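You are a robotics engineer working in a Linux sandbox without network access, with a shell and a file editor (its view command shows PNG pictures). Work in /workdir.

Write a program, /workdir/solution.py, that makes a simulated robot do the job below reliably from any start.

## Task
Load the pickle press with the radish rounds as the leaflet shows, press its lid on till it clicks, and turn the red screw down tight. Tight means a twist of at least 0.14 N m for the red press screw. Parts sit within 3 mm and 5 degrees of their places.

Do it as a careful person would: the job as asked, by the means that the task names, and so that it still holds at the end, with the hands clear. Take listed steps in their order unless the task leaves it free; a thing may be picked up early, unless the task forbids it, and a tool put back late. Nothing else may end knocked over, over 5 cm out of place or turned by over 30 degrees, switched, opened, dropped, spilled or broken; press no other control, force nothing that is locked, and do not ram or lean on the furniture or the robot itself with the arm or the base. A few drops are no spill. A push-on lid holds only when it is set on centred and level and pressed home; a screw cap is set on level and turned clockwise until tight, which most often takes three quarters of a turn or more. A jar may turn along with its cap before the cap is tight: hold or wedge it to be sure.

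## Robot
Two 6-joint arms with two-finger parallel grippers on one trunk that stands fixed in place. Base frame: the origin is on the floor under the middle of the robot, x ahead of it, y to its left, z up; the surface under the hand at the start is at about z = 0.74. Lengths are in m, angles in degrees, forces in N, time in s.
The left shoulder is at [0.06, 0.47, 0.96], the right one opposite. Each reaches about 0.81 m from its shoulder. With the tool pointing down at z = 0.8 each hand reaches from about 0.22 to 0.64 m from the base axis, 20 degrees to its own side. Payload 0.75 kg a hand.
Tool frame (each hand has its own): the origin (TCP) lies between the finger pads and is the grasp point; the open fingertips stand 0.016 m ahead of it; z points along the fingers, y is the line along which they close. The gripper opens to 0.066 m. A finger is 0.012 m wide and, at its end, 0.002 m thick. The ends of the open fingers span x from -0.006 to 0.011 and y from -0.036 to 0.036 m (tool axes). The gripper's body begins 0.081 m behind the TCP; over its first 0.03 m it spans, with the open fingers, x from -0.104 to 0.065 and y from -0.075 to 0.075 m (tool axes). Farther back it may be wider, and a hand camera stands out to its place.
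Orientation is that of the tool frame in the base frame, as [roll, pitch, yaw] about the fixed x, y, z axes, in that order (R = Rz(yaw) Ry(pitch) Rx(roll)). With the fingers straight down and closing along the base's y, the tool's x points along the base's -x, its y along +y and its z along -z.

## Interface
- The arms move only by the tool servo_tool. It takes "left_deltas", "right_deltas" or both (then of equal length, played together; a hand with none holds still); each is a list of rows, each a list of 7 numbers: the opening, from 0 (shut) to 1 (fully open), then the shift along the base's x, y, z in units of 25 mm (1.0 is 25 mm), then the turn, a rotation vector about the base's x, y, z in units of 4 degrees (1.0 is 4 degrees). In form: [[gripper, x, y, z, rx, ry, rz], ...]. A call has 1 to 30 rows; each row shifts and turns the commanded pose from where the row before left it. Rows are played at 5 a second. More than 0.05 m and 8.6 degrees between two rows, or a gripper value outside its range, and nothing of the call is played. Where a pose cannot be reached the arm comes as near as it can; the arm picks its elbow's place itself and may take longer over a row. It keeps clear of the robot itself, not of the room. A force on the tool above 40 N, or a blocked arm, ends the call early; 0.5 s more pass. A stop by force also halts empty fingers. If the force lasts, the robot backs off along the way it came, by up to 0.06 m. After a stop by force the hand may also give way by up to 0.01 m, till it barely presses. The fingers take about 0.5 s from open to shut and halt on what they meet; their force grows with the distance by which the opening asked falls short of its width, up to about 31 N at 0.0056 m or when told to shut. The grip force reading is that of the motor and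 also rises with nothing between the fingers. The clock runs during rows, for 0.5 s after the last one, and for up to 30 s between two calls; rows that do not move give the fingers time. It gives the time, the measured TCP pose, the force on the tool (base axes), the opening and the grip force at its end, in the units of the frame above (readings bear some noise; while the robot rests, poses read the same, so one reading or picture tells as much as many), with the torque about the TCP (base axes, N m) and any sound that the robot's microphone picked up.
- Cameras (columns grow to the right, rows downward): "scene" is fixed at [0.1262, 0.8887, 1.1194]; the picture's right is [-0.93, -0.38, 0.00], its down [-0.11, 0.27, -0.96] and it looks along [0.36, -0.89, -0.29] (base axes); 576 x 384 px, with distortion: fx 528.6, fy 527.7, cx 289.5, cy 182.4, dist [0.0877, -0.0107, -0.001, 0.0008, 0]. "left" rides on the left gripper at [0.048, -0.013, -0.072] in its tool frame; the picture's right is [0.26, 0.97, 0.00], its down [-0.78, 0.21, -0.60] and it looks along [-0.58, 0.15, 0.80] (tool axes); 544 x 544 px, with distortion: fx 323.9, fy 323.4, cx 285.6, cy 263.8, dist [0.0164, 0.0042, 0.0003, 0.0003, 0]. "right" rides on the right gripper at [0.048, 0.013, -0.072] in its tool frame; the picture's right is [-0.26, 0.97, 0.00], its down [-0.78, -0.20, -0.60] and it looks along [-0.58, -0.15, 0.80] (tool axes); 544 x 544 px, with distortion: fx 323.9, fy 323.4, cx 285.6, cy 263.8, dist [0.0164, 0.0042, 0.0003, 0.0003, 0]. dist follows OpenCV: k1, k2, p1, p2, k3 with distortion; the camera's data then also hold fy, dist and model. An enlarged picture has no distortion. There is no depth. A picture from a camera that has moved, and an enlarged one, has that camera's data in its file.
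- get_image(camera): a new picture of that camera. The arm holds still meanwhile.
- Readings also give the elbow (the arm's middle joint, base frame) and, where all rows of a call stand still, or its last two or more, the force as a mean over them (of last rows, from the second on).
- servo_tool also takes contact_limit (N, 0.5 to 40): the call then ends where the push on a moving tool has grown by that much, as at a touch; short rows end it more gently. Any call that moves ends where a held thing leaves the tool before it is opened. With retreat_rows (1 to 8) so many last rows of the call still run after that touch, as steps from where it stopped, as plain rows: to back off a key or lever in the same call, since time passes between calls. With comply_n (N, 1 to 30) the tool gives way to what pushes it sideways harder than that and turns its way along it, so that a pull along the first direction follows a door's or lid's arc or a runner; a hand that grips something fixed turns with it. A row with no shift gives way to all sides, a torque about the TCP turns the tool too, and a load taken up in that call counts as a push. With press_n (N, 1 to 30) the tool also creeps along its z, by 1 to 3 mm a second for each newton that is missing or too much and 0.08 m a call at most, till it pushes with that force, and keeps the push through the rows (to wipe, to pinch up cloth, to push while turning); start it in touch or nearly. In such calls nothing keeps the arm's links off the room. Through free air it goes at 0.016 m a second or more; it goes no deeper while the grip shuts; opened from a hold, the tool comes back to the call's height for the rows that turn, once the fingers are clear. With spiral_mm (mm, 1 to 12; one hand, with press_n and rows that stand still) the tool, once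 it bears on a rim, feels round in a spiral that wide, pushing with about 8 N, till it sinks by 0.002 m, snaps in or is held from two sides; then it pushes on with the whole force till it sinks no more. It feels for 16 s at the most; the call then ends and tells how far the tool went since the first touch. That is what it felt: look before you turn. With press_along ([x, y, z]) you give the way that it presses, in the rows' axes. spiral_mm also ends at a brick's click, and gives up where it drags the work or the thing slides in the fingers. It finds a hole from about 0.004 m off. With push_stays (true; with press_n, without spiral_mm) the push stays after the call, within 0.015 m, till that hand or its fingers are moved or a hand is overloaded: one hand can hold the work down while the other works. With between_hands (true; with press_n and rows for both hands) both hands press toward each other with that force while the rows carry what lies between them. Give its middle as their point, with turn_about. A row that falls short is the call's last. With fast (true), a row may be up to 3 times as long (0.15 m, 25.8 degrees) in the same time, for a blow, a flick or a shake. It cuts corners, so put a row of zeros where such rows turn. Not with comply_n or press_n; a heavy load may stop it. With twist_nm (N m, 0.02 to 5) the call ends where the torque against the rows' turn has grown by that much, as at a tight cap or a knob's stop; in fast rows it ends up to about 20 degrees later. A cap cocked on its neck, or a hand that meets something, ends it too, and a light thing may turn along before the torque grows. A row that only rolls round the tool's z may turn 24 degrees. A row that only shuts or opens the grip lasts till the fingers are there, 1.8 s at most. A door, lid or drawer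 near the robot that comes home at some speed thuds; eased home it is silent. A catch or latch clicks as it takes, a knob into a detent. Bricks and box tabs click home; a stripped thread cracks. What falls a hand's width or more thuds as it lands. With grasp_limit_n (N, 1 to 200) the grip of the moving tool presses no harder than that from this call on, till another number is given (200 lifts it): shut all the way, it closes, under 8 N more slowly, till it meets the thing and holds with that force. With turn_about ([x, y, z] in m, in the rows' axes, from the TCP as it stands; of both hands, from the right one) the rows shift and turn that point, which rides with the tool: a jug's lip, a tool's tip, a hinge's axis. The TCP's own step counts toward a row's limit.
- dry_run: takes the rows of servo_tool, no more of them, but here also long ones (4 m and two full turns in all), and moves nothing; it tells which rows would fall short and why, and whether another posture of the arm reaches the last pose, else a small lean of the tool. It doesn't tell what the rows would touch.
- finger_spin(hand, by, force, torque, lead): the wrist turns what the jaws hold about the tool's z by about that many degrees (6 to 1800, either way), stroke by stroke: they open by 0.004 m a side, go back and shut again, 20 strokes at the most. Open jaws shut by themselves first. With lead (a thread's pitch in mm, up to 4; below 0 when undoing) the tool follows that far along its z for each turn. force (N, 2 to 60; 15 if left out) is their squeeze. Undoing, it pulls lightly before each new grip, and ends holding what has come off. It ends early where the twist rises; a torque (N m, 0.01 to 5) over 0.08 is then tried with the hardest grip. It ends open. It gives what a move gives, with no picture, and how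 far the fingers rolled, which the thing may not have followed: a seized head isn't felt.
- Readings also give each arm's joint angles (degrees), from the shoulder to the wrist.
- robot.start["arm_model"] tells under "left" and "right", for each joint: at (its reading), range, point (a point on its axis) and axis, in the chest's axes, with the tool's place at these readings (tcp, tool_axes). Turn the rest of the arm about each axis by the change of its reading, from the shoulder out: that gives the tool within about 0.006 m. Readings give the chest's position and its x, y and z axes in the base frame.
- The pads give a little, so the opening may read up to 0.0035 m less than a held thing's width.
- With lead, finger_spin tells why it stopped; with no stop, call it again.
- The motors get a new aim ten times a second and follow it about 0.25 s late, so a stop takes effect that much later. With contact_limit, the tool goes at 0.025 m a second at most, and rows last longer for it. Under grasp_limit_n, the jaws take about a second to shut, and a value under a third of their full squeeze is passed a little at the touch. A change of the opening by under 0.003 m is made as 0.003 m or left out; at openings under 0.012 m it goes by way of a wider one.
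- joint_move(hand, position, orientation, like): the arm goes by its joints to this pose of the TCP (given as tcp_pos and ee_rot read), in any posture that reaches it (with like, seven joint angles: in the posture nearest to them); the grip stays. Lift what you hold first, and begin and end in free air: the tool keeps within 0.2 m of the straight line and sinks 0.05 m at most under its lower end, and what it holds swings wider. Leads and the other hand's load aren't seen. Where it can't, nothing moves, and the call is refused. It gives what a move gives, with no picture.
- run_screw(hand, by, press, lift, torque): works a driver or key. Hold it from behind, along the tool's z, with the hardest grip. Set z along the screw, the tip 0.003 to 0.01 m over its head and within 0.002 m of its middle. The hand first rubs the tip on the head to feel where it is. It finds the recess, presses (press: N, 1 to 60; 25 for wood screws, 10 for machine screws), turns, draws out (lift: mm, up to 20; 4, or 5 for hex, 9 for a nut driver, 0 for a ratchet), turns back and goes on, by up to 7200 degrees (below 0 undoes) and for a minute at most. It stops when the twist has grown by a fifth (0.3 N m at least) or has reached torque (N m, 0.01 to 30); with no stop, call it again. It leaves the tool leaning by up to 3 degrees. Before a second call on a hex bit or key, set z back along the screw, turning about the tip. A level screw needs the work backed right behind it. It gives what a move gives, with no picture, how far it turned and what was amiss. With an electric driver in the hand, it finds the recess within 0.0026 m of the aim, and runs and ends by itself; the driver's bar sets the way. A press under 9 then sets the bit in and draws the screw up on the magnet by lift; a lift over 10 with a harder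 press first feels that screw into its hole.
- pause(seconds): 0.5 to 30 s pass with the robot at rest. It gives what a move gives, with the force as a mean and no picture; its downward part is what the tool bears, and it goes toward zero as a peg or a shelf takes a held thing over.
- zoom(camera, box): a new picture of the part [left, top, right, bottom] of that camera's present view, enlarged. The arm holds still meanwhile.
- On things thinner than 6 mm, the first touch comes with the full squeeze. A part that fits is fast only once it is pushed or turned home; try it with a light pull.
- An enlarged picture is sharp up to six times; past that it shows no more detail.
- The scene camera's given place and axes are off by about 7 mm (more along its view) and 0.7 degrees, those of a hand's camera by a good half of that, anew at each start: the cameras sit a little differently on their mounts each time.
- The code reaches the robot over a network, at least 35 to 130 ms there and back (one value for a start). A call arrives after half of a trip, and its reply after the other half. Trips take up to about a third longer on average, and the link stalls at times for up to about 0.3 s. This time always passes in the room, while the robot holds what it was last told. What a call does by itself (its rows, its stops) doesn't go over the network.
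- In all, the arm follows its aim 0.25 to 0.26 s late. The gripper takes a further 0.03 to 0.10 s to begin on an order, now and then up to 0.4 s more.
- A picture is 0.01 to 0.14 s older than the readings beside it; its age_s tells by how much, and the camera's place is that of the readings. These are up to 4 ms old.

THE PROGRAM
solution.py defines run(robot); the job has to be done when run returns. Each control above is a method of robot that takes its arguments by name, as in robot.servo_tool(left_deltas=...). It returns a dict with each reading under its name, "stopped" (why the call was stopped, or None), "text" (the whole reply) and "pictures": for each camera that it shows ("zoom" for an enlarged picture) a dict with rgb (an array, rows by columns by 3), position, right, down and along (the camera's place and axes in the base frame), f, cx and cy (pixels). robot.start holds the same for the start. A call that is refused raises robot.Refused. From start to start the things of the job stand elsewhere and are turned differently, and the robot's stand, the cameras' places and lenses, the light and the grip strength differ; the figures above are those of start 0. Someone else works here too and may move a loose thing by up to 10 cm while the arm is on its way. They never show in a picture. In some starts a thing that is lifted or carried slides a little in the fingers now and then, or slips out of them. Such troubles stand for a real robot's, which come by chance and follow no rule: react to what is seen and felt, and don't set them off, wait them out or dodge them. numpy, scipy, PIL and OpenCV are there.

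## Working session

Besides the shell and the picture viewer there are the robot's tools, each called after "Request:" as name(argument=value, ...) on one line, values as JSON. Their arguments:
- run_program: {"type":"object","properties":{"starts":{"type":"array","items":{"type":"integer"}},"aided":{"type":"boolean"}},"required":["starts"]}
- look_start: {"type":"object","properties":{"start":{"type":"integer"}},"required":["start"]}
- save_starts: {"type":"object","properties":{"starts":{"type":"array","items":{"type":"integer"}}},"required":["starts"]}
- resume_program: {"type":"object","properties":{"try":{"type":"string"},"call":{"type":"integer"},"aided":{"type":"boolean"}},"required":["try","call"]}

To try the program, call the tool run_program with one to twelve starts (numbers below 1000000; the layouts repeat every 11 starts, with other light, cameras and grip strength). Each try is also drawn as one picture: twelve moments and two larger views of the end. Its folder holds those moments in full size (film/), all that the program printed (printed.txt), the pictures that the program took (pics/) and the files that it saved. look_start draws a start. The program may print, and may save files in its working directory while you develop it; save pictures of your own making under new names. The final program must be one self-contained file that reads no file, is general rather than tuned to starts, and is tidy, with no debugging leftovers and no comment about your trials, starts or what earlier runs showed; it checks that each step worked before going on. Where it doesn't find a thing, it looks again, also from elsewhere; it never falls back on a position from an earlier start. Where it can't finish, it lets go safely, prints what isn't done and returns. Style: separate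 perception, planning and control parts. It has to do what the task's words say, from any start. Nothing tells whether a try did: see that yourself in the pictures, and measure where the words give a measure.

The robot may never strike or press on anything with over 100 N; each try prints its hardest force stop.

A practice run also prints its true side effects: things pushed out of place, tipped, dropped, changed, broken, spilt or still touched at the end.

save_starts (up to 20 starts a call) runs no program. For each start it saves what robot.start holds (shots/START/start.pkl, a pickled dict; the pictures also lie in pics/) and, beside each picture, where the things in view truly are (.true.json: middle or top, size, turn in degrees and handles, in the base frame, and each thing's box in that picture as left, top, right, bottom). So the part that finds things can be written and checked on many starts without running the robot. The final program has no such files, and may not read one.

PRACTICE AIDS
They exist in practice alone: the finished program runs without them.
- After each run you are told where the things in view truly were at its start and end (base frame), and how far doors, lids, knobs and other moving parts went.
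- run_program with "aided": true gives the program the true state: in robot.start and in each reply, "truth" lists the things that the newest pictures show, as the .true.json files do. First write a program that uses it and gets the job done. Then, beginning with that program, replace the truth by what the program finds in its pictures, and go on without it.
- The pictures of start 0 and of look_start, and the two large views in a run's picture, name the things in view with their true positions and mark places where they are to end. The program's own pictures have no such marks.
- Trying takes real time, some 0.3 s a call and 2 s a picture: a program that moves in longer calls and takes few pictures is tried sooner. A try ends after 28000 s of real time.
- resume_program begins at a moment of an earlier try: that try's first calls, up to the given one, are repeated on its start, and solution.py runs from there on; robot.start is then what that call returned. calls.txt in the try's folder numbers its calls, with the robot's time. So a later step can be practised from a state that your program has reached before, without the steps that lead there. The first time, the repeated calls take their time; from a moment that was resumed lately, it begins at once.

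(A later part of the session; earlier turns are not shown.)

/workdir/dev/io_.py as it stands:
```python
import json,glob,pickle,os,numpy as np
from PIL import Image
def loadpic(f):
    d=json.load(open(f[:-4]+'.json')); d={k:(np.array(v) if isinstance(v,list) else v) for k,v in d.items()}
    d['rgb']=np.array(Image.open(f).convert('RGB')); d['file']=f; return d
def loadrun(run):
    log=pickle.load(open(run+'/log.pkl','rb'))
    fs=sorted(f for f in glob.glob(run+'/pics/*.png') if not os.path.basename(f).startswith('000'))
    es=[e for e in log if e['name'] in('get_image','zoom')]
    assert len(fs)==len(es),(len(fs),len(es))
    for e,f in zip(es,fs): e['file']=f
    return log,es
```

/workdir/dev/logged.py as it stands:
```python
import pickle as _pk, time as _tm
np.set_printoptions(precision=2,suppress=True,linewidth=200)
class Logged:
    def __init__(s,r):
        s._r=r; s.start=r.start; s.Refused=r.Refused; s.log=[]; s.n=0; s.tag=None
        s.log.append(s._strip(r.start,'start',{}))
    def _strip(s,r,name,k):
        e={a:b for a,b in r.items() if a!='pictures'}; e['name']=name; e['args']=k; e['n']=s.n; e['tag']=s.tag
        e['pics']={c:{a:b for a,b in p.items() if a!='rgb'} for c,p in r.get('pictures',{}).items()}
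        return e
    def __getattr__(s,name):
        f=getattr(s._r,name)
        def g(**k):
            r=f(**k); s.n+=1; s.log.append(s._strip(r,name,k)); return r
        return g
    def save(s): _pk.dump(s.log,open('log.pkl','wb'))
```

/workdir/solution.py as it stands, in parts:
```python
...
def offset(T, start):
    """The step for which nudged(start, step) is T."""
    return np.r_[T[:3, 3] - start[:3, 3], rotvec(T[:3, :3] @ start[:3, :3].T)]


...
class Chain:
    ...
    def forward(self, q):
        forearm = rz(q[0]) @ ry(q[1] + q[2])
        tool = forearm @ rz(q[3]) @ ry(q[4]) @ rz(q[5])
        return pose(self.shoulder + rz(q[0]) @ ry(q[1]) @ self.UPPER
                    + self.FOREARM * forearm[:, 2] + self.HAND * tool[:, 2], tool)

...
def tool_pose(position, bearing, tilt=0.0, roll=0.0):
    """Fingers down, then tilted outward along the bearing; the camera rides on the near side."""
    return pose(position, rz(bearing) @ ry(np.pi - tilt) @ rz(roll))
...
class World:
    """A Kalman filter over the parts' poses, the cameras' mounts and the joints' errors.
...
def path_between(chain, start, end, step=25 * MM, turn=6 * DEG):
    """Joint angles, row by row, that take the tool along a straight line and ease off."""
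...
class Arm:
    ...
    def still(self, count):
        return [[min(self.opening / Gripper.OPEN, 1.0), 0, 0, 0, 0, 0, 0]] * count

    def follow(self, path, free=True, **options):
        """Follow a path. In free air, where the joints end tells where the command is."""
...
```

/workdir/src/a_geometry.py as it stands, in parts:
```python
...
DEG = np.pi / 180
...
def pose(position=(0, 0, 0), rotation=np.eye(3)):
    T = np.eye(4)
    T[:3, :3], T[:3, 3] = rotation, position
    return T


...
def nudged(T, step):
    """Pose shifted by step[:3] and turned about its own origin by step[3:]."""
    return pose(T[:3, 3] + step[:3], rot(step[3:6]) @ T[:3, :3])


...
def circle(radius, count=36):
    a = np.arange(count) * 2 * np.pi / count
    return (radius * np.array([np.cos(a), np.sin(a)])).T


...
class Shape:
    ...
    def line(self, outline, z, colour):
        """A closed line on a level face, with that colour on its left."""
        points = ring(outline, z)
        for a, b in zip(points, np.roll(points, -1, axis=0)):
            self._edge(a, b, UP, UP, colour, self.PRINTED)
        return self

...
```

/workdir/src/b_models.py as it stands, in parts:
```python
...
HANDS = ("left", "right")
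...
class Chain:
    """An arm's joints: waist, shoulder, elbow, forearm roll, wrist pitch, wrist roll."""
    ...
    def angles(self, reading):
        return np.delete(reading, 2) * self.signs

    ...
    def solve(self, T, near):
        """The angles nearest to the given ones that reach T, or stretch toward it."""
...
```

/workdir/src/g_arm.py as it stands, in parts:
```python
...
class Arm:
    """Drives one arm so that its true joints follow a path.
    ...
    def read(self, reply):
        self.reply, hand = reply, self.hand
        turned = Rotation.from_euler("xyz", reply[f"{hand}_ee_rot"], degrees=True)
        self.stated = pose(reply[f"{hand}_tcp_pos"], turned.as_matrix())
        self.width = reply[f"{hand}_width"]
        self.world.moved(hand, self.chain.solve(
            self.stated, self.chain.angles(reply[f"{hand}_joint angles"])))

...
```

Request:
run_program(starts=[0,100,101,102,103,104,105,106,107,108,109])

```text
start 0: the program ran to its end; ended at 201 s after 190 calls; force stops 0; side effects: none; picture: runs/006_start0/film.png
truly, at the start (base frame, m): pickle press tub middle [0.442, 0.082, 0.773], turned -90.0 degrees; drain rack middle [0.31, 0.095, 0.753], turned -88.0 degrees; pressure plate middle [0.314, 0.222, 0.751], turned -88.0 degrees; radish round middle [0.35, -0.068, 0.755], turned -105.0 degrees; radish round middle [0.576, 0.023, 0.751], turned 79.0 degrees; radish round middle [0.408, -0.05, 0.759], turned -90.0 degrees; radish round middle [0.58, -0.048, 0.751], turned 79.0 degrees; pickle press lid middle [0.455, 0.261, 0.757], turned -86.0 degrees; red press screw middle [0.598, 0.239, 0.761], turned 84.0 degrees; steel tea infuser middle [0.283, -0.13, 0.762], turned -90.0 degrees; tea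 ball middle [0.353, -0.13, 0.751], turned -90.0 degrees; radish dish middle [0.395, -0.025, 0.744], turned -90.0 degrees; blue guest cup middle [0.423, -0.13, 0.773], turned -90.0 degrees; wooden saucer middle [0.523, -0.13, 0.746], turned -90.0 degrees; screw holder middle [0.565, 0.17, 0.755], turned -90.0 degrees; pink napkin middle [0.367, -0.33, 0.746], its own corners [[0.253, -0.239, 0.744], [0.266, -0.483, 0.753], [0.369, -0.256, 0.745], [0.502, -0.224, 0.744]], 66% lying open
truly, at the end (base frame, m): pickle press tub middle [0.442, 0.082, 0.773], turned -90.0 degrees; drain rack middle [0.31, 0.095, 0.753], turned -88.0 degrees; pressure plate middle [0.314, 0.222, 0.751], turned -88.0 degrees; radish round middle [0.35, -0.068, 0.755], turned -105.0 degrees; radish round middle [0.576, 0.023, 0.751], turned 79.0 degrees; radish round middle [0.408, -0.05, 0.759], turned -90.0 degrees; radish round middle [0.58, -0.048, 0.751], turned 79.0 degrees; pickle press lid middle [0.455, 0.261, 0.757], turned -86.0 degrees; red press screw middle [0.598, 0.239, 0.761], turned 84.0 degrees; pink napkin middle [0.367, -0.33, 0.746], its own corners [[0.253, -0.239, 0.744], [0.266, -0.483, 0.753], [0.369, -0.256, 0.745], [0.502, -0.224, 0.744]], 66% lying open; steel tea infuser middle [0.283, -0.13, 0.762], turned -90.0 degrees; tea ball middle [0.353, -0.13, 0.751], turned -90.0 degrees; blue guest cup middle [0.423, -0.13, 0.773], turned -90.0 degrees

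start 100: the program ran to its end; ended at 50 s after 32 calls; force stops 0; side effects: none; picture: runs/006_start100/film.png
truly, at the start (base frame, m): pickle press tub middle [0.446, -0.045, 0.773], turned -94.0 degrees; drain rack middle [0.291, -0.037, 0.753], turned -94.0 degrees; pressure plate middle [0.29, 0.115, 0.751], turned -91.0 degrees; radish round middle [0.269, -0.178, 0.757], turned -29.0 degrees; radish round middle [0.377, -0.164, 0.759], turned -92.0 degrees; radish round middle [0.479, -0.181, 0.759], turned 114.0 degrees; radish round middle [0.56, -0.192, 0.755], turned -51.0 degrees; pickle press lid middle [0.45, 0.114, 0.757], turned -79.0 degrees; red press screw middle [0.609, -0.101, 0.761], turned 30.0 degrees; steel tea infuser middle [0.283, -0.28, 0.762], turned -90.0 degrees; blue guest cup middle [0.423, -0.28, 0.773], turned -90.0 degrees; tea ball middle [0.353, -0.28, 0.751], turned -90.0 degrees; radish dish middle [0.412, -0.165, 0.744], turned -92.0 degrees; screw holder middle [0.565, 0.02, 0.755], turned -90.0 degrees; wooden saucer middle [0.523, -0.28, 0.746], turned -90.0 degrees; pink napkin middle [0.367, -0.48, 0.746], its own corners [[0.253, -0.389, 0.744], [0.267, -0.633, 0.753], [0.369, -0.406, 0.745], [0.502, -0.374, 0.744]], 66% lying open
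truly, at the end (base frame, m): pickle press tub middle [0.446, -0.045, 0.773], turned -94.0 degrees; drain rack middle [0.291, -0.037, 0.753], turned -94.0 degrees; pressure plate middle [0.29, 0.115, 0.751], turned -91.0 degrees; radish round middle [0.269, -0.178, 0.757], turned -29.0 degrees; radish round middle [0.377, -0.164, 0.759], turned -92.0 degrees; radish round middle [0.479, -0.181, 0.759], turned 114.0 degrees; radish round middle [0.56, -0.192, 0.755], turned -51.0 degrees; pickle press lid middle [0.45, 0.114, 0.757], turned -79.0 degrees; red press screw middle [0.609, -0.101, 0.761], turned 30.0 degrees; steel tea infuser middle [0.283, -0.28, 0.762], turned -90.0 degrees; pink napkin middle [0.367, -0.48, 0.746], its own corners [[0.253, -0.389, 0.744], [0.267, -0.633, 0.753], [0.369, -0.406, 0.745], [0.502, -0.374, 0.744]], 66% lying open; tea ball middle [0.353, -0.28, 0.751], turned -90.0 degrees; blue guest cup middle [0.423, -0.28, 0.773], turned -90.0 degrees; radish dish middle [0.412, -0.165, 0.744], turned -92.0 degrees; wooden saucer middle [0.523, -0.28, 0.746], turned -90.0 degrees; blue cup lid middle [0.62, -0.31, 0.755], turned -90.0 degrees

start 101: the program ran to its end; ended at 50 s after 32 calls; force stops 0; side effects: none; picture: runs/006_start101/film.png
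truly, at the start (base frame, m): pickle press tub middle [0.454, -0.045, 0.773], turned -84.0 degrees; drain rack middle [0.29, -0.053, 0.753], turned -90.0 degrees; pressure plate middle [0.303, 0.091, 0.751], turned 165.0 degrees; radish round middle [0.288, -0.162, 0.759], turned -91.0 degrees; radish round middle [0.358, -0.181, 0.759], turned -21.0 degrees; radish round middle [0.426, -0.164, 0.759], turned -91.0 degrees; radish round middle [0.606, -0.183, 0.751], turned 175.0 degrees; pickle press lid middle [0.458, 0.105, 0.757], turned -96.0 degrees; red press screw middle [0.611, -0.1, 0.761], turned -22.0 degrees; steel tea infuser middle [0.283, -0.28, 0.762], turned -90.0 degrees; radish dish middle [0.392, -0.164, 0.744], turned -91.0 degrees; tea ball middle [0.353, -0.28, 0.751], turned -90.0 degrees; blue guest cup middle [0.423, -0.28, 0.773], turned -90.0 degrees; wooden saucer middle [0.523, -0.28, 0.746], turned -90.0 degrees; screw holder middle [0.565, 0.02, 0.755], turned -90.0 degrees; pink napkin middle [0.367, -0.48, 0.746], its own corners [[0.253, -0.389, 0.744], [0.267, -0.633, 0.753], [0.369, -0.406, 0.745], [0.502, -0.374, 0.744]], 66% lying open
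truly, at the end (base frame, m): pickle press tub middle [0.454, -0.045, 0.773], turned -84.0 degrees; drain rack middle [0.29, -0.053, 0.753], turned -90.0 degrees; pressure plate middle [0.303, 0.091, 0.751], turned 165.0 degrees; radish round middle [0.288, -0.162, 0.759], turned -91.0 degrees; radish round middle [0.358, -0.181, 0.759], turned -21.0 degrees; radish round middle [0.426, -0.164, 0.759], turned -91.0 degrees; radish round middle [0.606, -0.183, 0.751], turned 175.0 degrees; pickle press lid middle [0.458, 0.105, 0.757], turned -96.0 degrees; red press screw middle [0.611, -0.1, 0.761], turned -22.0 degrees; steel tea infuser middle [0.283, -0.28, 0.762], turned -90.0 degrees; pink napkin middle [0.367, -0.48, 0.746], its own corners [[0.253, -0.389, 0.744], [0.267, -0.633, 0.753], [0.369, -0.406, 0.745], [0.502, -0.374, 0.744]], 66% lying open; tea ball middle [0.353, -0.28, 0.751], turned -90.0 degrees; blue guest cup middle [0.423, -0.28, 0.773], turned -90.0 degrees; radish dish middle [0.392, -0.164, 0.744], turned -91.0 degrees; wooden saucer middle [0.523, -0.28, 0.746], turned -90.0 degrees; blue cup lid middle [0.62, -0.31, 0.755], turned -90.0 degrees

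start 102: the program ran to its end; ended at 50 s after 32 calls; force stops 0; side effects: none; picture: runs/006_start102/film.png
truly, at the start (base frame, m): pickle press tub middle [0.449, 0.043, 0.773], turned -88.0 degrees; drain rack middle [0.298, 0.035, 0.753], turned -81.0 degrees; pressure plate middle [0.304, 0.199, 0.751], turned 167.0 degrees; radish round middle [0.273, -0.114, 0.757], turned 139.0 degrees; radish round middle [0.367, -0.078, 0.759], turned -88.0 degrees; radish round middle [0.529, -0.056, 0.759], turned 107.0 degrees; radish round middle [0.608, 0.203, 0.751], turned -8.0 degrees; pickle press lid middle [0.453, 0.193, 0.757], turned -90.0 degrees; red press screw middle [0.638, 0.069, 0.761], turned -177.0 degrees; radish dish middle [0.401, -0.077, 0.744], turned -88.0 degrees; steel tea infuser middle [0.283, -0.18, 0.762], turned -90.0 degrees; blue guest cup middle [0.423, -0.18, 0.773], turned -90.0 degrees; tea ball middle [0.353, -0.18, 0.751], turned -90.0 degrees; wooden saucer middle [0.523, -0.18, 0.746], turned -90.0 degrees; screw holder middle [0.565, 0.12, 0.755], turned -90.0 degrees; blue cup lid middle [0.62, -0.21, 0.755], turned -90.0 degrees
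truly, at the end (base frame, m): pickle press tub middle [0.449, 0.043, 0.773], turned -88.0 degrees; drain rack middle [0.298, 0.035, 0.753], turned -81.0 degrees; pressure plate middle [0.304, 0.199, 0.751], turned 167.0 degrees; radish round middle [0.273, -0.114, 0.757], turned 139.0 degrees; radish round middle [0.367, -0.078, 0.759], turned -88.0 degrees; radish round middle [0.529, -0.056, 0.759], turned 107.0 degrees; radish round middle [0.608, 0.203, 0.751], turned -8.0 degrees; pickle press lid middle [0.453, 0.193, 0.757], turned -90.0 degrees; red press screw middle [0.638, 0.069, 0.761], turned -177.0 degrees; pink napkin middle [0.367, -0.38, 0.746], its own corners [[0.253, -0.289, 0.744], [0.266, -0.533, 0.753], [0.369, -0.306, 0.745], [0.502, -0.274, 0.744]], 66% lying open; steel tea infuser middle [0.283, -0.18, 0.762], turned -90.0 degrees; tea ball middle [0.353, -0.18, 0.751], turned -90.0 degrees; blue guest cup middle [0.423, -0.18, 0.773], turned -90.0 degrees; wooden saucer middle [0.523, -0.18, 0.746], turned -90.0 degrees; radish dish middle [0.401, -0.077, 0.744], turned -88.0 degrees

start 103: the program ran to its end; ended at 48 s after 32 calls; force stops 0; side effects: none; picture: runs/006_start103/film.png
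truly, at the start (base frame, m): pickle press tub middle [0.453, -0.055, 0.773], turned -90.0 degrees; drain rack middle [0.314, -0.051, 0.753], turned -95.0 degrees; pressure plate middle [0.401, 0.082, 0.751], turned -4.0 degrees; radish round middle [0.281, -0.158, 0.759], turned -94.0 degrees; radish round middle [0.35, -0.162, 0.759], turned -94.0 degrees; radish round middle [0.465, -0.19, 0.759], turned -97.0 degrees; radish round middle [0.613, -0.119, 0.751], turned 125.0 degrees; pickle press lid middle [0.593, 0.125, 0.757], turned 176.0 degrees; red press screw middle [0.622, -0.21, 0.761], turned -108.0 degrees; blue guest cup middle [0.423, -0.28, 0.773], turned -90.0 degrees; tea ball middle [0.353, -0.28, 0.751], turned -90.0 degrees; steel tea infuser middle [0.283, -0.28, 0.762], turned -90.0 degrees; screw holder middle [0.565, 0.02, 0.755], turned -90.0 degrees; wooden saucer middle [0.523, -0.28, 0.746], turned -90.0 degrees; radish dish middle [0.384, -0.164, 0.744], turned -94.0 degrees; pink napkin middle [0.367, -0.48, 0.746], its own corners [[0.253, -0.389, 0.744], [0.266, -0.633, 0.753], [0.369, -0.406, 0.745], [0.502, -0.374, 0.744]], 66% lying open
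truly, at the end (base frame, m): pickle press tub middle [0.453, -0.055, 0.773], turned -90.0 degrees; drain rack middle [0.314, -0.051, 0.753], turned -95.0 degrees; pressure plate middle [0.401, 0.082, 0.751], turned -4.0 degrees; radish round middle [0.281, -0.158, 0.759], turned -94.0 degrees; radish round middle [0.35, -0.162, 0.759], turned -94.0 degrees; radish round middle [0.465, -0.19, 0.759], turned -97.0 degrees; radish round middle [0.613, -0.119, 0.751], turned 125.0 degrees; pickle press lid middle [0.593, 0.125, 0.757], turned 176.0 degrees; red press screw middle [0.622, -0.21, 0.761], turned -108.0 degrees; steel tea infuser middle [0.283, -0.28, 0.762], turned -90.0 degrees; pink napkin middle [0.367, -0.48, 0.746], its own corners [[0.253, -0.389, 0.744], [0.266, -0.633, 0.753], [0.369, -0.406, 0.745], [0.502, -0.374, 0.744]], 66% lying open; tea ball middle [0.353, -0.28, 0.751], turned -90.0 degrees; blue guest cup middle [0.423, -0.28, 0.773], turned -90.0 degrees; radish dish middle [0.384, -0.164, 0.744], turned -94.0 degrees; wooden saucer middle [0.523, -0.28, 0.746], turned -90.0 degrees

start 104: the program ran to its end; ended at 50 s after 32 calls; force stops 0; side effects: none; picture: runs/006_start104/film.png
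truly, at the start (base frame, m): pickle press tub middle [0.453, -0.055, 0.773], turned -90.0 degrees; drain rack middle [0.312, -0.057, 0.753], turned -80.0 degrees; pressure plate middle [0.297, 0.082, 0.751], turned -99.0 degrees; radish round middle [0.317, -0.179, 0.759], turned 179.0 degrees; radish round middle [0.383, -0.182, 0.759], turned -9.0 degrees; radish round middle [0.56, -0.09, 0.751], turned 122.0 degrees; radish round middle [0.582, -0.16, 0.751], turned 82.0 degrees; pickle press lid middle [0.442, 0.088, 0.757], turned -92.0 degrees; red press screw middle [0.558, -0.029, 0.761], turned -121.0 degrees; blue guest cup middle [0.423, -0.28, 0.773], turned -90.0 degrees; steel tea infuser middle [0.283, -0.28, 0.762], turned -90.0 degrees; screw holder middle [0.565, 0.02, 0.755], turned -90.0 degrees; tea ball middle [0.353, -0.28, 0.751], turned -90.0 degrees; radish dish middle [0.378, -0.177, 0.744], turned -84.0 degrees; wooden saucer middle [0.523, -0.28, 0.746], turned -90.0 degrees; pink napkin middle [0.367, -0.48, 0.746], its own corners [[0.253, -0.389, 0.744], [0.267, -0.633, 0.753], [0.369, -0.406, 0.745], [0.502, -0.374, 0.744]], 66% lying open
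truly, at the end (base frame, m): pickle press tub middle [0.453, -0.055, 0.773], turned -90.0 degrees; drain rack middle [0.312, -0.057, 0.753], turned -80.0 degrees; pressure plate middle [0.297, 0.082, 0.751], turned -99.0 degrees; radish round middle [0.317, -0.179, 0.759], turned 179.0 degrees; radish round middle [0.383, -0.182, 0.759], turned -9.0 degrees; radish round middle [0.56, -0.09, 0.751], turned 122.0 degrees; radish round middle [0.582, -0.16, 0.751], turned 82.0 degrees; pickle press lid middle [0.442, 0.088, 0.757], turned -92.0 degrees; red press screw middle [0.558, -0.029, 0.761], turned -121.0 degrees; steel tea infuser middle [0.283, -0.28, 0.762], turned -90.0 degrees; pink napkin middle [0.367, -0.48, 0.746], its own corners [[0.253, -0.389, 0.744], [0.267, -0.633, 0.753], [0.369, -0.406, 0.745], [0.502, -0.374, 0.744]], 66% lying open; tea ball middle [0.353, -0.28, 0.751], turned -90.0 degrees; blue guest cup middle [0.423, -0.28, 0.773], turned -90.0 degrees; radish dish middle [0.378, -0.177, 0.744], turned -84.0 degrees; wooden saucer middle [0.523, -0.28, 0.746], turned -90.0 degrees; blue cup lid middle [0.62, -0.31, 0.755], turned -90.0 degrees

start 105: the program ran to its end; ended at 49 s after 32 calls; force stops 0; side effects: none; picture: runs/006_start105/film.png
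truly, at the start (base frame, m): pickle press tub middle [0.44, -0.047, 0.773], turned -91.0 degrees; drain rack middle [0.29, -0.04, 0.753], turned -90.0 degrees; pressure plate middle [0.313, 0.108, 0.751], turned -88.0 degrees; radish round middle [0.3, -0.215, 0.758], turned -3.0 degrees; radish round middle [0.354, -0.146, 0.757], turned 3.0 degrees; radish round middle [0.614, -0.055, 0.751], turned 176.0 degrees; radish round middle [0.606, -0.171, 0.751], turned -25.0 degrees; pickle press lid middle [0.453, 0.112, 0.757], turned -87.0 degrees; red press screw middle [0.423, -0.169, 0.769], turned -101.0 degrees; blue guest cup middle [0.423, -0.28, 0.773], turned -90.0 degrees; screw holder middle [0.565, 0.02, 0.755], turned -90.0 degrees; steel tea infuser middle [0.283, -0.28, 0.762], turned -90.0 degrees; tea ball middle [0.353, -0.28, 0.751], turned -90.0 degrees; radish dish middle [0.39, -0.177, 0.744], turned -86.0 degrees; wooden saucer middle [0.523, -0.28, 0.746], turned -90.0 degrees; pink napkin middle [0.367, -0.48, 0.746], its own corners [[0.253, -0.389, 0.744], [0.266, -0.633, 0.753], [0.369, -0.406, 0.745], [0.502, -0.374, 0.744]], 66% lying open
truly, at the end (base frame, m): pickle press tub middle [0.44, -0.047, 0.773], turned -91.0 degrees; drain rack middle [0.29, -0.04, 0.753], turned -90.0 degrees; pressure plate middle [0.313, 0.108, 0.751], turned -88.0 degrees; radish round middle [0.3, -0.215, 0.758], turned -3.0 degrees; radish round middle [0.614, -0.055, 0.751], turned 176.0 degrees; radish round middle [0.606, -0.171, 0.751], turned -25.0 degrees; pickle press lid middle [0.453, 0.112, 0.757], turned -87.0 degrees; red press screw middle [0.423, -0.169, 0.769], turned -101.0 degrees; steel tea infuser middle [0.283, -0.28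, 0.762], turned -90.0 degrees; pink napkin middle [0.367, -0.48, 0.746], its own corners [[0.253, -0.389, 0.744], [0.266, -0.633, 0.753], [0.369, -0.406, 0.745], [0.502, -0.374, 0.744]], 66% lying open; tea ball middle [0.353, -0.28, 0.751], turned -90.0 degrees; blue guest cup middle [0.423, -0.28, 0.773], turned -90.0 degrees; radish dish middle [0.39, -0.177, 0.744], turned -86.0 degrees; wooden saucer middle [0.523, -0.28, 0.746], turned -90.0 degrees

start 106: the program ran to its end; ended at 50 s after 32 calls; force stops 0; side effects: none; picture: runs/006_start106/film.png
truly, at the start (base frame, m): pickle press tub middle [0.49, -0.1, 0.773], turned -6.0 degrees; drain rack middle [0.349, -0.101, 0.753], turned 11.0 degrees; pressure plate middle [0.37, 0.045, 0.751], turned -92.0 degrees; radish round middle [0.352, -0.22, 0.759], turned -94.0 degrees; radish round middle [0.421, -0.225, 0.759], turned -94.0 degrees; radish round middle [0.676, -0.217, 0.751], turned 157.0 degrees; radish round middle [0.558, -0.22, 0.759], turned -1.0 degrees; pickle press lid middle [0.5, 0.053, 0.757], turned -89.0 degrees; red press screw middle [0.645, -0.137, 0.761], turned -4.0 degrees; steel tea infuser middle [0.333, -0.33, 0.762], turned -90.0 degrees; tea ball middle [0.403, -0.33, 0.751], turned -90.0 degrees; radish dish middle [0.455, -0.227, 0.744], turned -94.0 degrees; screw holder middle [0.615, -0.03, 0.755], turned -90.0 degrees; blue guest cup middle [0.473, -0.33, 0.773], turned -90.0 degrees; wooden saucer middle [0.573, -0.33, 0.746], turned -90.0 degrees
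truly, at the end (base frame, m): pickle press tub middle [0.49, -0.1, 0.773], turned -6.0 degrees; drain rack middle [0.349, -0.101, 0.753], turned 11.0 degrees; pressure plate middle [0.37, 0.045, 0.751], turned -92.0 degrees; radish round middle [0.352, -0.22, 0.759], turned -94.0 degrees; radish round middle [0.421, -0.225, 0.759], turned -94.0 degrees; radish round middle [0.676, -0.217, 0.751], turned 157.0 degrees; radish round middle [0.558, -0.22, 0.759], turned -1.0 degrees; pickle press lid middle [0.5, 0.053, 0.757], turned -89.0 degrees; red press screw middle [0.645, -0.137, 0.761], turned -4.0 degrees; steel tea infuser middle [0.333, -0.33, 0.762], turned -90.0 degrees; tea ball middle [0.403, -0.33, 0.751], turned -90.0 degrees; pink napkin middle [0.417, -0.53, 0.746], its own corners [[0.303, -0.439, 0.744], [0.317, -0.683, 0.753], [0.419, -0.456, 0.745], [0.552, -0.424, 0.744]], 66% lying open; blue guest cup middle [0.473, -0.33, 0.773], turned -90.0 degrees; radish dish middle [0.455, -0.227, 0.744], turned -94.0 degrees; wooden saucer middle [0.573, -0.33, 0.746], turned -90.0 degrees

start 107: the program ran to its end; ended at 49 s after 32 calls; force stops 0; side effects: none; picture: runs/006_start107/film.png
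truly, at the start (base frame, m): pickle press tub middle [0.461, 0.049, 0.773], turned -90.0 degrees; drain rack middle [0.295, 0.044, 0.753], turned -83.0 degrees; pressure plate middle [0.313, 0.212, 0.751], turned -91.0 degrees; radish round middle [0.288, -0.072, 0.759], turned 30.0 degrees; radish round middle [0.462, -0.094, 0.759], turned 118.0 degrees; radish round middle [0.631, 0.167, 0.751], turned 95.0 degrees; radish round middle [0.551, -0.09, 0.759], turned -164.0 degrees; pickle press lid middle [0.445, 0.214, 0.757], turned -92.0 degrees; red press screw middle [0.634, 0.083, 0.761], turned -145.0 degrees; steel tea infuser middle [0.283, -0.18, 0.762], turned -90.0 degrees; tea ball middle [0.353, -0.18, 0.751], turned -90.0 degrees; blue guest cup middle [0.423, -0.18, 0.773], turned -90.0 degrees; radish dish middle [0.423, -0.072, 0.744], turned -95.0 degrees; screw holder middle [0.565, 0.12, 0.755], turned -90.0 degrees; wooden saucer middle [0.523, -0.18, 0.746], turned -90.0 degrees; pink napkin middle [0.367, -0.38, 0.746], its own corners [[0.253, -0.289, 0.744], [0.266, -0.533, 0.753], [0.369, -0.306, 0.745], [0.502, -0.274, 0.744]], 66% lying open
truly, at the end (base frame, m): pickle press tub middle [0.461, 0.049, 0.773], turned -90.0 degrees; drain rack middle [0.295, 0.044, 0.753], turned -83.0 degrees; pressure plate middle [0.313, 0.212, 0.751], turned -91.0 degrees; radish round middle [0.288, -0.072, 0.759], turned 30.0 degrees; radish round middle [0.462, -0.094, 0.759], turned 118.0 degrees; radish round middle [0.631, 0.167, 0.751], turned 95.0 degrees; radish round middle [0.551, -0.09, 0.759], turned -164.0 degrees; pickle press lid middle [0.445, 0.214, 0.757], turned -92.0 degrees; red press screw middle [0.634, 0.083,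 0.761], turned -145.0 degrees; pink napkin middle [0.367, -0.38, 0.746], its own corners [[0.253, -0.289, 0.744], [0.266, -0.533, 0.753], [0.369, -0.306, 0.745], [0.502, -0.274, 0.744]], 66% lying open; steel tea infuser middle [0.283, -0.18, 0.762], turned -90.0 degrees; tea ball middle [0.353, -0.18, 0.751], turned -90.0 degrees; blue guest cup middle [0.423, -0.18, 0.773], turned -90.0 degrees; wooden saucer middle [0.523, -0.18, 0.746], turned -90.0 degrees; radish dish middle [0.423, -0.072, 0.744], turned -95.0 degrees

start 108: the program ran to its end; ended at 51 s after 32 calls; force stops 0; side effects: none; picture: runs/006_start108/film.png
truly, at the start (base frame, m): pickle press tub middle [0.454, 0.149, 0.773], turned -90.0 degrees; drain rack middle [0.305, 0.178, 0.753], turned -85.0 degrees; pressure plate middle [0.294, 0.315, 0.751], turned -96.0 degrees; radish round middle [0.308, 0.049, 0.759], turned 173.0 degrees; radish round middle [0.382, -0.003, 0.756], turned 103.0 degrees; radish round middle [0.626, 0.146, 0.751], turned -80.0 degrees; radish round middle [0.602, 0.052, 0.751], turned -97.0 degrees; pickle press lid middle [0.448, 0.297, 0.757], turned -94.0 degrees; red press screw middle [0.506, 0.034, 0.769], turned 161.0 degrees; steel tea infuser middle [0.283, -0.08, 0.762], turned -90.0 degrees; blue guest cup middle [0.423, -0.08, 0.773], turned -90.0 degrees; tea ball middle [0.353, -0.08, 0.751], turned -90.0 degrees; radish dish middle [0.401, 0.032, 0.744], turned -92.0 degrees; wooden saucer middle [0.523, -0.08, 0.746], turned -90.0 degrees; pink napkin middle [0.367, -0.28, 0.746], its own corners [[0.253, -0.189, 0.744], [0.266, -0.433, 0.753], [0.369, -0.206, 0.745], [0.502, -0.174, 0.744]], 66% lying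 open; blue cup lid middle [0.62, -0.11, 0.755], turned -90.0 degrees
truly, at the end (base frame, m): pickle press tub middle [0.454, 0.149, 0.773], turned -90.0 degrees; drain rack middle [0.305, 0.178, 0.753], turned -85.0 degrees; pressure plate middle [0.294, 0.315, 0.751], turned -96.0 degrees; radish round middle [0.308, 0.049, 0.759], turned 173.0 degrees; radish round middle [0.382, -0.003, 0.756], turned 103.0 degrees; radish round middle [0.626, 0.146, 0.751], turned -80.0 degrees; radish round middle [0.602, 0.052, 0.751], turned -97.0 degrees; pickle press lid middle [0.448, 0.297, 0.757], turned -94.0 degrees; red press screw middle [0.506, 0.034, 0.769], turned 161.0 degrees; pink napkin middle [0.367, -0.28, 0.746], its own corners [[0.253, -0.189, 0.744], [0.266, -0.433, 0.753], [0.369, -0.206, 0.745], [0.502, -0.174, 0.744]], 66% lying open; steel tea infuser middle [0.283, -0.08, 0.762], turned -90.0 degrees; tea ball middle [0.353, -0.08, 0.751], turned -90.0 degrees; blue guest cup middle [0.423, -0.08, 0.773], turned -90.0 degrees; screw holder middle [0.565, 0.22, 0.755], turned -90.0 degrees

start 109: the program ran to its end; ended at 49 s after 32 calls; force stops 0; side effects: none; picture: runs/006_start109/film.png
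truly, at the start (base frame, m): pickle press tub middle [0.453, 0.095, 0.773], turned -90.0 degrees; drain rack middle [0.303, 0.104, 0.753], turned -92.0 degrees; pressure plate middle [0.285, 0.246, 0.751], turned 162.0 degrees; radish round middle [0.287, -0.057, 0.758], turned 60.0 degrees; radish round middle [0.361, -0.025, 0.759], turned -90.0 degrees; radish round middle [0.614, 0.081, 0.751], turned -164.0 degrees; radish round middle [0.545, -0.036, 0.755], turned 153.0 degrees; pickle press lid middle [0.454, 0.246, 0.757], turned -85.0 degrees; red press screw middle [0.595, 0.273, 0.761], turned 59.0 degrees; radish dish middle [0.395, -0.025, 0.744], turned -90.0 degrees; steel tea infuser middle [0.283, -0.13, 0.762], turned -90.0 degrees; blue guest cup middle [0.423, -0.13, 0.773], turned -90.0 degrees; tea ball middle [0.353, -0.13, 0.751], turned -90.0 degrees; wooden saucer middle [0.523, -0.13, 0.746], turned -90.0 degrees; screw holder middle [0.565, 0.17, 0.755], turned -90.0 degrees; blue cup lid middle [0.62, -0.16, 0.755], turned -90.0 degrees
truly, at the end (base frame, m): pickle press tub middle [0.453, 0.095, 0.773], turned -90.0 degrees; drain rack middle [0.303, 0.104, 0.753], turned -92.0 degrees; pressure plate middle [0.285, 0.246, 0.751], turned 162.0 degrees; radish round middle [0.287, -0.057, 0.758], turned 60.0 degrees; radish round middle [0.361, -0.025, 0.759], turned -90.0 degrees; radish round middle [0.614, 0.081, 0.751], turned -164.0 degrees; radish round middle [0.545, -0.036, 0.755], turned 153.0 degrees; pickle press lid middle [0.454, 0.246, 0.757], turned -85.0 degrees; red press screw middle [0.595, 0.273, 0.761], turned 59.0 degrees; pink napkin middle [0.367, -0.33, 0.746], its own corners [[0.253, -0.239, 0.744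], [0.266, -0.483, 0.753], [0.369, -0.256, 0.745], [0.502, -0.224, 0.744]], 66% lying open; steel tea infuser middle [0.283, -0.13, 0.762], turned -90.0 degrees; tea ball middle [0.353, -0.13, 0.751], turned -90.0 degrees; blue guest cup middle [0.423, -0.13, 0.773], turned -90.0 degrees
```

```bash
cd /workdir
sed -n '/step/,$p' runs/006_start0/out.txt | head -60 | cut -c1-110; grep -c . runs/006_start0/out.txt; head -8 runs/006_start0/out.txt | cut -c1-120; ls runs/006_start0/pics/*zoom.png | head -3
```

```text
step [0, 0, -30]
25 right go None [ 1.1   1.4  -0.8  -0.07 -0.07  0.28] [ 0.04  0.42 -0.58 -0.06  0.16 -0.23]
    [-0.1   0.1  -3.3  -0.21  0.35 -0.38] [ 0.    0.47 -0.23  0.04  0.15  0.38]
    [-0.5 -0.2 -0.4  0.  -0.   0.1] [ 0.02 -0.08  0.22  0.02 -0.14 -0.09]
    [-0.2  -0.8  -0.1  -0.21  0.07 -0.12] [-0.   -0.01  0.01 -0.13  0.2   0.15]
    [ 0.6   0.8   0.3   0.14 -0.14  0.4 ] [-0.01  0.05 -0.13  0.08 -0.13 -0.44]
    [-1.4  -2.8  -0.7  -0.28  0.14 -0.22] [-0.06 -0.37  0.76 -0.13 -0.09  0.2 ]
    [ 1.3   0.9   4.8   0.42 -0.42 -0.1 ] [-0.02 -0.37 -0.23 -0.02 -0.    0.08]
    [-0.9  -1.5   0.5  -0.07 -0.07 -0.02] [-0.01 -0.38  0.58 -0.11 -0.19  0.04]
step [2, 0, 0]
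33 right go None [-0.4   2.5   1.1   0.35 -0.07  0.14] [ 0.14  0.04 -0.26  0.21 -0.09 -0.05]
    [-0.2   1.1   0.3   0.14 -0.    0.02] [ 0.06  0.05 -0.13  0.1  -0.02  0.02]
    [-2.   -1.4  -3.1  -0.35  0.35  0.  ] [ 0.05  0.03  0.51 -0.   -0.04  0.05]
    [ 0.3  -0.5  -0.   -0.21 -0.07  0.07] [ 0.01  0.04 -0.08 -0.2   0.14 -0.  ]
    [ 0.5   0.2   0.7   0.07 -0.21  0.08] [ 0.01 -0.07  0.02 -0.1  -0.14 -0.05]
    [-0.6  -0.7   0.7  -0.07  0.21 -0.48] [-0.01 -0.1   0.01  0.02  0.29  0.47]
    [ 1.2  -0.1   0.6   0.21 -0.21  0.6 ] [-0.14 -0.08  0.06  0.14 -0.28 -0.8 ]
    [ 1.5  -0.1   2.5  -0.07  0.21 -0.38] [-0.14  0.2  -0.87  0.07  0.87  0.23]
step [0, -2, 0]
41 right go None [-0.6  -1.6  -5.8  -0.49  0.22 -0.33] [ 0.02  0.38  0.43 -0.28 -0.3   0.44]
    [-0.7   0.   -1.5  -0.14  0.14  0.5 ] [ 0.02  0.12  0.05  0.09  0.02 -0.51]
    [ 1.    1.    0.9   0.35 -0.21  0.02] [-0.04 -0.03 -0.07  0.12 -0.3  -0.09]
    [ 0.6  -1.4  -0.5  -0.21 -0.21 -0.35] [-0.02 -0.09  0.25 -0.39 -0.16  0.45]
    [-0.8   1.5   1.8   0.28  0.28  0.47] [-0.   -0.   -0.35  0.52  0.35 -0.62]
    [ 0.3  -1.   -2.7   0.07 -0.21 -0.42] [-0.04 -0.07  0.69 -0.19 -0.81  0.45]
    [ 1.2   0.3   3.3  -0.07 -0.21  0.07] [-0.   -0.04 -0.57 -0.2   0.51 -0.01]
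    [ 0.4  0.5 -0.1  0.  -0.   0.1] [ 0.    0.14 -0.23  0.02  0.09 -0.11]
step [0, 0, -20]
49 right go None [ 0.1   1.    0.5   0.07  0.21 -0.17] [ 0.01  0.19 -0.45  0.19  0.36  0.11]
    [-1.9  -1.6  -3.2  -0.21  0.35  0.12] [-0.02 -0.01  0.62  0.14 -0.21 -0.19]
    [ 0.8   0.2   2.7  -0.07 -0.07  0.08] [-0.02 -0.04 -0.46 -0.09  0.51 -0.07]
    [ 0.4  -0.6  -2.2   0.14 -0.28 -0.22] [-0.03 -0.07  0.6  -0.16 -0.83  0.25]
    [ 0.1   1.3   3.2  -0.    0.14  0.22] [ 0.04  0.05 -0.74  0.15  0.79 -0.23]
    [ 0.4  -0.5  -1.5   0.07 -0.21 -0.22] [-0.02 -0.04  0.4  -0.15 -0.56  0.26]
    [ 0.3  -1.   -1.4  -0.07 -0.07 -0.02] [-0.06 -0.    0.29 -0.1  -0.28 -0.01]
    [-0.7  -0.5  -1.6   0.07  0.21  0.33] [-0.08  0.01  0.3   0.31 -0.21 -0.53]
step [-1, 1, 0]
57 right go None [ 0.8  -0.9   1.   -0.07 -0.07 -0.82] [-0.04 -0.08 -0.05 -0.26  0.14  0.88]
    [-0.7  -0.7  -1.3  -0.14  0.    0.18] [ 0.03 -0.04  0.33 -0.08 -0.18 -0.13]
    [-1.    0.3   0.9  -0.07  0.21  0.02] [ 0.06 -0.03 -0.15  0.1   0.38  0.01]
    [ 0.3   0.8  -0.4   0.28 -0.14 -0.18] [ 0.01 -0.01  0.14  0.07 -0.43  0.18]
    [-0.7   0.4   1.7  -0.14  0.28  0.32] [ 0.03  0.04 -0.44  0.17  0.71 -0.35]
    [-0.3  -0.1  -1.9   0.14 -0.   -0.38] [ 0.    0.01  0.37  0.03 -0.49  0.38]
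    [ 0.6  0.8  2.3  0.  -0.   0.1] [ 0.01  0.04 -0.54  0.02  0.5  -0.1 ]
    [-0.2   0.1  -1.7   0.14 -0.14  0.1 ] [ 0.02 -0.02  0.41  0.01 -0.59 -0.09]
step [0, 0, -5]
65 right go None [ 1.6   1.4   1.4   0.   -0.14 -0.12] [ 0.03  0.26 -0.74 -0.14  0.38  0.19]
    [-1.3  -2.1  -4.1  -0.56  0.28  0.17] [ 0.    0.21  0.39 -0.19  0.01 -0.1 ]
    [ 0.6  -0.2   0.2   0.28 -0.   -0.26] [-0.12 -0.09  0.15  0.19 -0.26  0.08]
    [ 1.8  -0.1   2.    0.21 -0.21 -0.2 ] [-0.14 -0.1  -0.19 -0.02 -0.01  0.07]
    [-0.3  -0.5   1.    0.07  0.21  0.63] [-0.13 -0.12  0.    0.38  0.22 -0.91]
    [ 0.5  -0.8  -0.4  -0.07 -0.07 -0.72] [-0.02 -0.01  0.1  -0.25 -0.09  0.8 ]
    [0.3  1.8  2.   0.14 0.14 0.33] [ 0.02  0.16 -0.69  0.29  0.53 -0.42]
    [-0.2  -0.7  -2.2  -0.07 -0.07 -0.12] [ 0.01  0.03  0.39 -0.14 -0.42  0.18]
step [0, 0, 30]
73 right go None [-1.1   0.3  -1.1  -0.35  0.21 -0.02] [ 0.15  0.22 -0.22 -0.13  0.4   0.2 ]
    [-1.3   0.1  -0.6   0.07 -0.35  0.16] [ 0.18 -0.34  0.76 -0.22 -0.71  0.08]
    [-1.2   1.    2.3   0.21 -0.07  0.22] [ 0.12 -0.3   0.09  0.12  0.   -0.13]
    [ 0.2   0.9   2.3   0.14 -0.    0.12] [ 0.01 -0.04 -0.38  0.13  0.31 -0.14]
    [ 2.1  -1.1  -1.    0.14 -0.14 -0.2 ] [-0.24  0.07  0.11  0.01 -0.37 -0.04]
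175
1 right go None [-1.5  0.2 -1.1 -0.   0.4  0.4] [ 0.06  0.04  0.19  0.13  0.15 -0.36]
2 left go None [ 1.4 -0.3 -0.1  0.1  0.4 -0.1] [ 0.08  0.59 -0.4  -0.04  0.23  0.19]
7 right go None [ 0.1  -0.   -2.5  -0.2  -0.03 -0.8 ] [ 0.08  0.18  0.27 -0.17 -0.33  0.91]
9 right go None [ 0.1   0.4   1.7  -0.13 -0.24  0.52] [ 0.06 -0.12 -0.12 -0.06  0.05 -0.5 ]
11 right go None [ 0.3  -0.6  -0.2   0.16  0.3  -0.37] [-0.14  0.05 -0.1   0.26  0.17  0.19]
13 right go None [ 2.8   0.    1.3   0.15 -0.38  0.4 ] [-0.17  0.1  -0.41 -0.24 -0.02 -0.58]
15 right go None [-2.2   0.   -1.1  -0.03  0.22  0.03] [ 0.08 -0.21  0.49  0.05 -0.07  0.03]
17 right go None [ 0.4   0.3   2.4   0.14 -0.   -0.08] [-0.04 -0.07 -0.33  0.09  0.3   0.02]
runs/006_start0/pics/206_zoom.png
runs/006_start0/pics/207_zoom.png
runs/006_start0/pics/208_zoom.png
```

```bash
cd /workdir && cat > dev/lib.py <<'E'
import sys,pickle,json,time,glob,os
sys.path.insert(0,'/workdir/dev')
from PIL import Image
from io_ import loadpic
for f_ in sorted(glob.glob('/workdir/src/*.py')): exec(compile(open(f_).read(),f_,'exec'))
np.set_printoptions(precision=2,suppress=True,linewidth=200)
def toolT(st,h): return pose(st[h+'_tcp_pos'],Rotation.from_euler('xyz',st[h+'_ee_rot'],degrees=True).as_matrix())
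def loadlog(run):
    log=pickle.load(open(run+'/log.pkl','rb'))
    fs=sorted(f for f in glob.glob(run+'/pics/*.png') if not os.path.basename(f).startswith('000'))
    es=[e for e in log if e['name'] in('get_image','zoom')]
    for e,f in zip(es,fs): e['file']=f
    return log
def chains_of(st): return {h:Chain(st['arm_model'][h],st['chest position']) for h in HANDS}
E
cat > tmp/a.py <<'E'
exec(open('dev/lib.py').read())
import matplotlib; matplotlib.use('Agg'); import matplotlib.pyplot as plt
log=loadlog('runs/006_start0'); ch=chains_of(log[0])
fig,ax=plt.subplots(6,2,figsize=(18,13))
for c,h in enumerate(HANDS):
    T=toolT(log[0],h); D=[]
    for e in log[1:]:
        if h+'_deltas' not in e['args']: continue
        for r in e['args'][h+'_deltas']: T=nudged(T,np.array(r[1:])*Arm.ROW)
        q=ch[h].solve(toolT(e,h),ch[h].angles(e[h+'_joint angles'])); D.append(np.r_[q,ch[h].solve(T,q),ch[h].angles(e[h+'_joint angles'])]/DEG)
    D=np.array(D)[9:-3]
    for j in range(6):
        e=D[:,6+j]-D[:,j]; dq=np.r_[0,np.diff(D[:,j])]
        ax[j,c].plot(e-e.mean(),'o-',label='cmd-q'); ax[j,c].bar(np.arange(len(e)),np.clip(dq,-1,1),color='orange'); ax[j,c].plot(D[:,12+j]-D[:,j],'g.'); ax[j,c].grid()
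plt.tight_layout(); plt.savefig('tmp/m.png',dpi=80)
E
python3 tmp/a.py
```

```text
Traceback (most recent call last):
  File "/workdir/tmp/a.py", line 2, in <module>
    import matplotlib; matplotlib.use('Agg'); import matplotlib.pyplot as plt
    ^^^^^^^^^^^^^^^^^
ModuleNotFoundError: No module named 'matplotlib'
```

```bash
cd /workdir && cat > dev/plot.py <<'E'
def plots(series,file='tmp/m.png',W=1500,H=170):
    rows=[]
    for title,ss in series:
        im=np.full((H,W,3),255,np.uint8); lo=min(np.min(s) for s in ss); hi=max(np.max(s) for s in ss); n=max(len(s) for s in ss)
        Y=lambda v:int(H-8-(v-lo)/(hi-lo+1e-9)*(H-16))
        st=10**np.floor(np.log10(hi-lo+1e-9)); st=st/2 if (hi-lo)/st<4 else st
        for v in np.arange(np.ceil(lo/st)*st,hi,st): cv2.line(im,(0,Y(v)),(W,Y(v)),(225,225,225) if abs(v)>1e-9 else (120,120,120)); cv2.putText(im,'%.2g'%v,(0,Y(v)),0,.35,(0,0,0))
        for s,c in zip(ss,[(0,0,255),(255,120,0),(0,160,0),(200,0,200)]):
            p=np.array([[40+i*(W-50)/max(n-1,1),Y(v)] for i,v in enumerate(s)],np.int32); cv2.polylines(im,[p],False,c,1,cv2.LINE_AA)
            for q in p: cv2.circle(im,tuple(map(int,q)),2,c,-1)
        cv2.putText(im,title,(50,12),0,.45,(0,0,0)); im[-1]=0; rows.append(im)
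    Image.fromarray(np.vstack(rows)).save(file)
E
cat > tmp/a.py <<'E'
exec(open('dev/lib.py').read()); exec(open('dev/plot.py').read())
log=loadlog('runs/006_start0'); ch=chains_of(log[0]); S=[]
for c,h in enumerate(HANDS[1:]):
    T=toolT(log[0],h); D=[]
    for e in log[1:]:
        if h+'_deltas' not in e['args']: continue
        for r in e['args'][h+'_deltas']: T=nudged(T,np.array(r[1:])*Arm.ROW)
        q=ch[h].solve(toolT(e,h),ch[h].angles(e[h+'_joint angles'])); D.append(np.r_[q,ch[h].solve(T,q),ch[h].angles(e[h+'_joint angles'])]/DEG)
    D=np.array(D)[9:-3]
    for j in range(6):
        e=D[:,6+j]-D[:,j]; dq=np.r_[0,np.diff(D[:,j])]
        S.append((f'{h} {j}: blue cmd-q, orange dq, green reading-ik',[e-e.mean(),np.clip(dq,-1,1),D[:,12+j]-D[:,j]]))
plots(S)
E
python3 tmp/a.py
```

```text
(no output)
```

View /workdir/tmp/m.png

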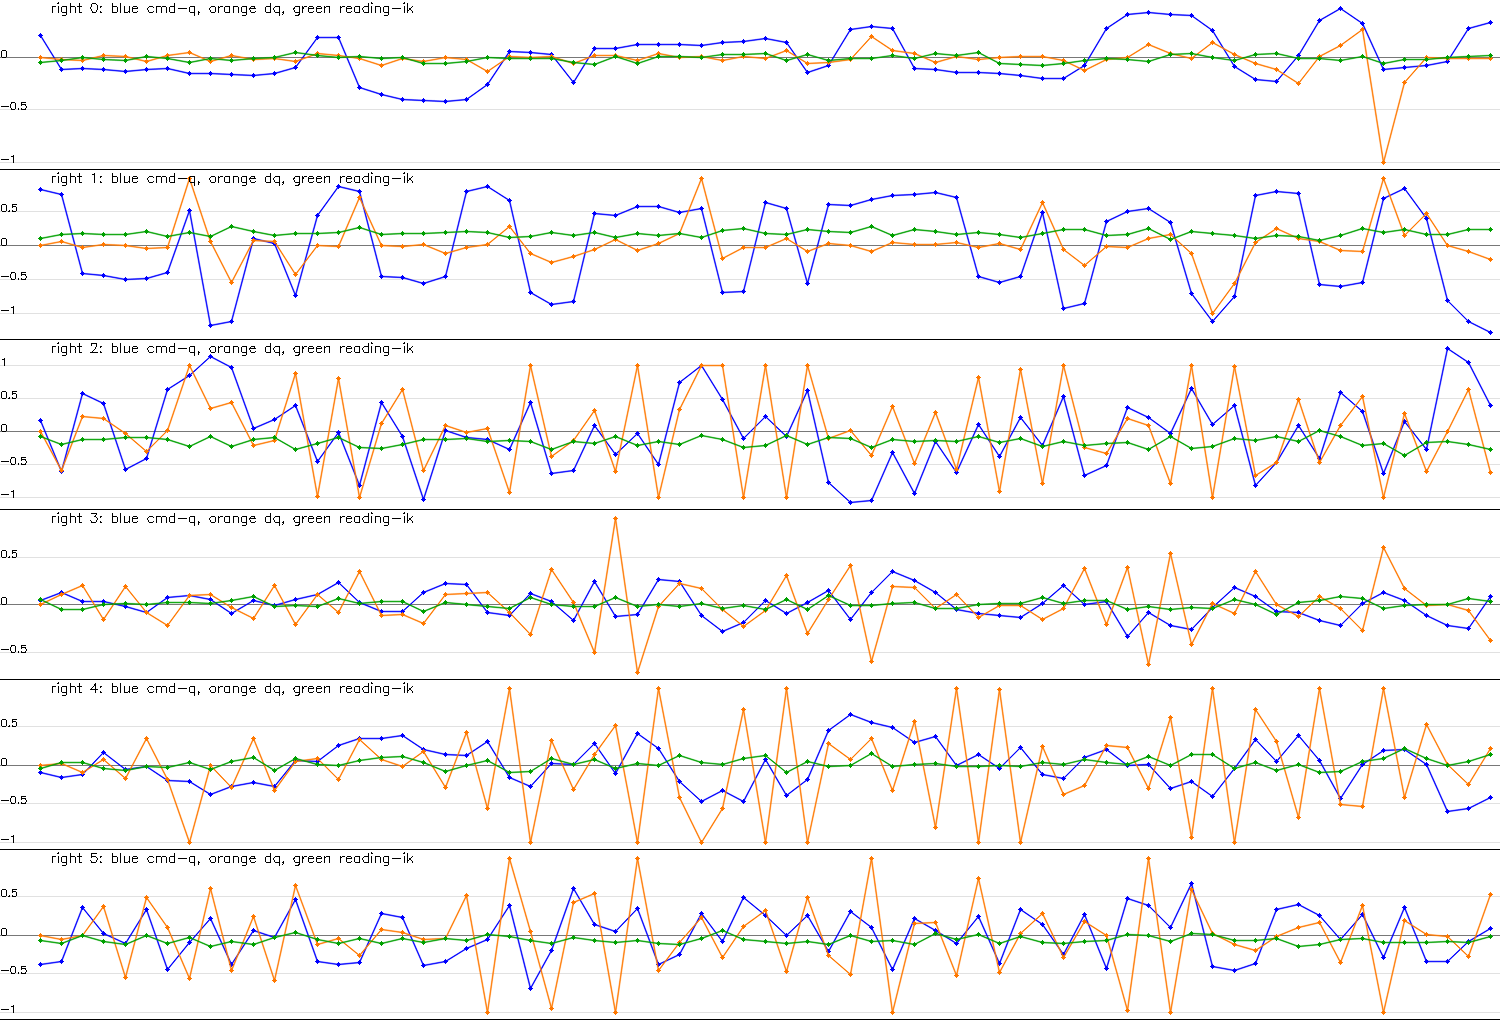

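```bash
cd /workdir && cat > dev/e4.py <<'E'
def run(robot):
    robot=Logged(robot)
    chains={h:Chain(robot.start['arm_model'][h],robot.start['chest position']) for h in HANDS}
    w=World(chains); arms={h:Arm(robot,w,h) for h in HANDS}
    def go(h,T):
        a=arms[h]; q=a.chain.solve(T,a.angles); a.follow(path_between(a.chain,a.angles,q))
    def step(d,n,hold=0):
        k={}
        for h,a in arms.items():
            rows=[]
            for i in range(n):
                aim=a.aim+np.array(d)*DEG/n; rows.append([1.0,*(offset(a.chain.forward(aim),a.chain.forward(a.aim))/a.ROW).tolist()]); a.aim=aim
            k[h+'_deltas']=rows+a.still(hold)
        robot.servo_tool(**k)
    try:
        go('right',tool_pose([0.44,-0.06,0.88],45*DEG,10*DEG)); go('left',tool_pose([0.33,0.28,0.88],-35*DEG))
        v=np.array([.6,1,-1,.5,.5,.6])
        robot.tag='ramp'
        for s,n in((1,20),(-1,30),(1,30)):
            for i in range(n): step(s*0.1*v,1)
        robot.tag='still'
        for i in range(6): step(0*v,1,3)
        robot.tag='steps'
        for n in(1,3,6,12):
            for s in(-3,3,0.3,1,-2.2,-0.3,-1,2.2): step(s*v,n,1)
    finally: robot.save()
E
cat src/*.py dev/logged.py dev/e4.py > solution.py
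```

```text
(no output)
```

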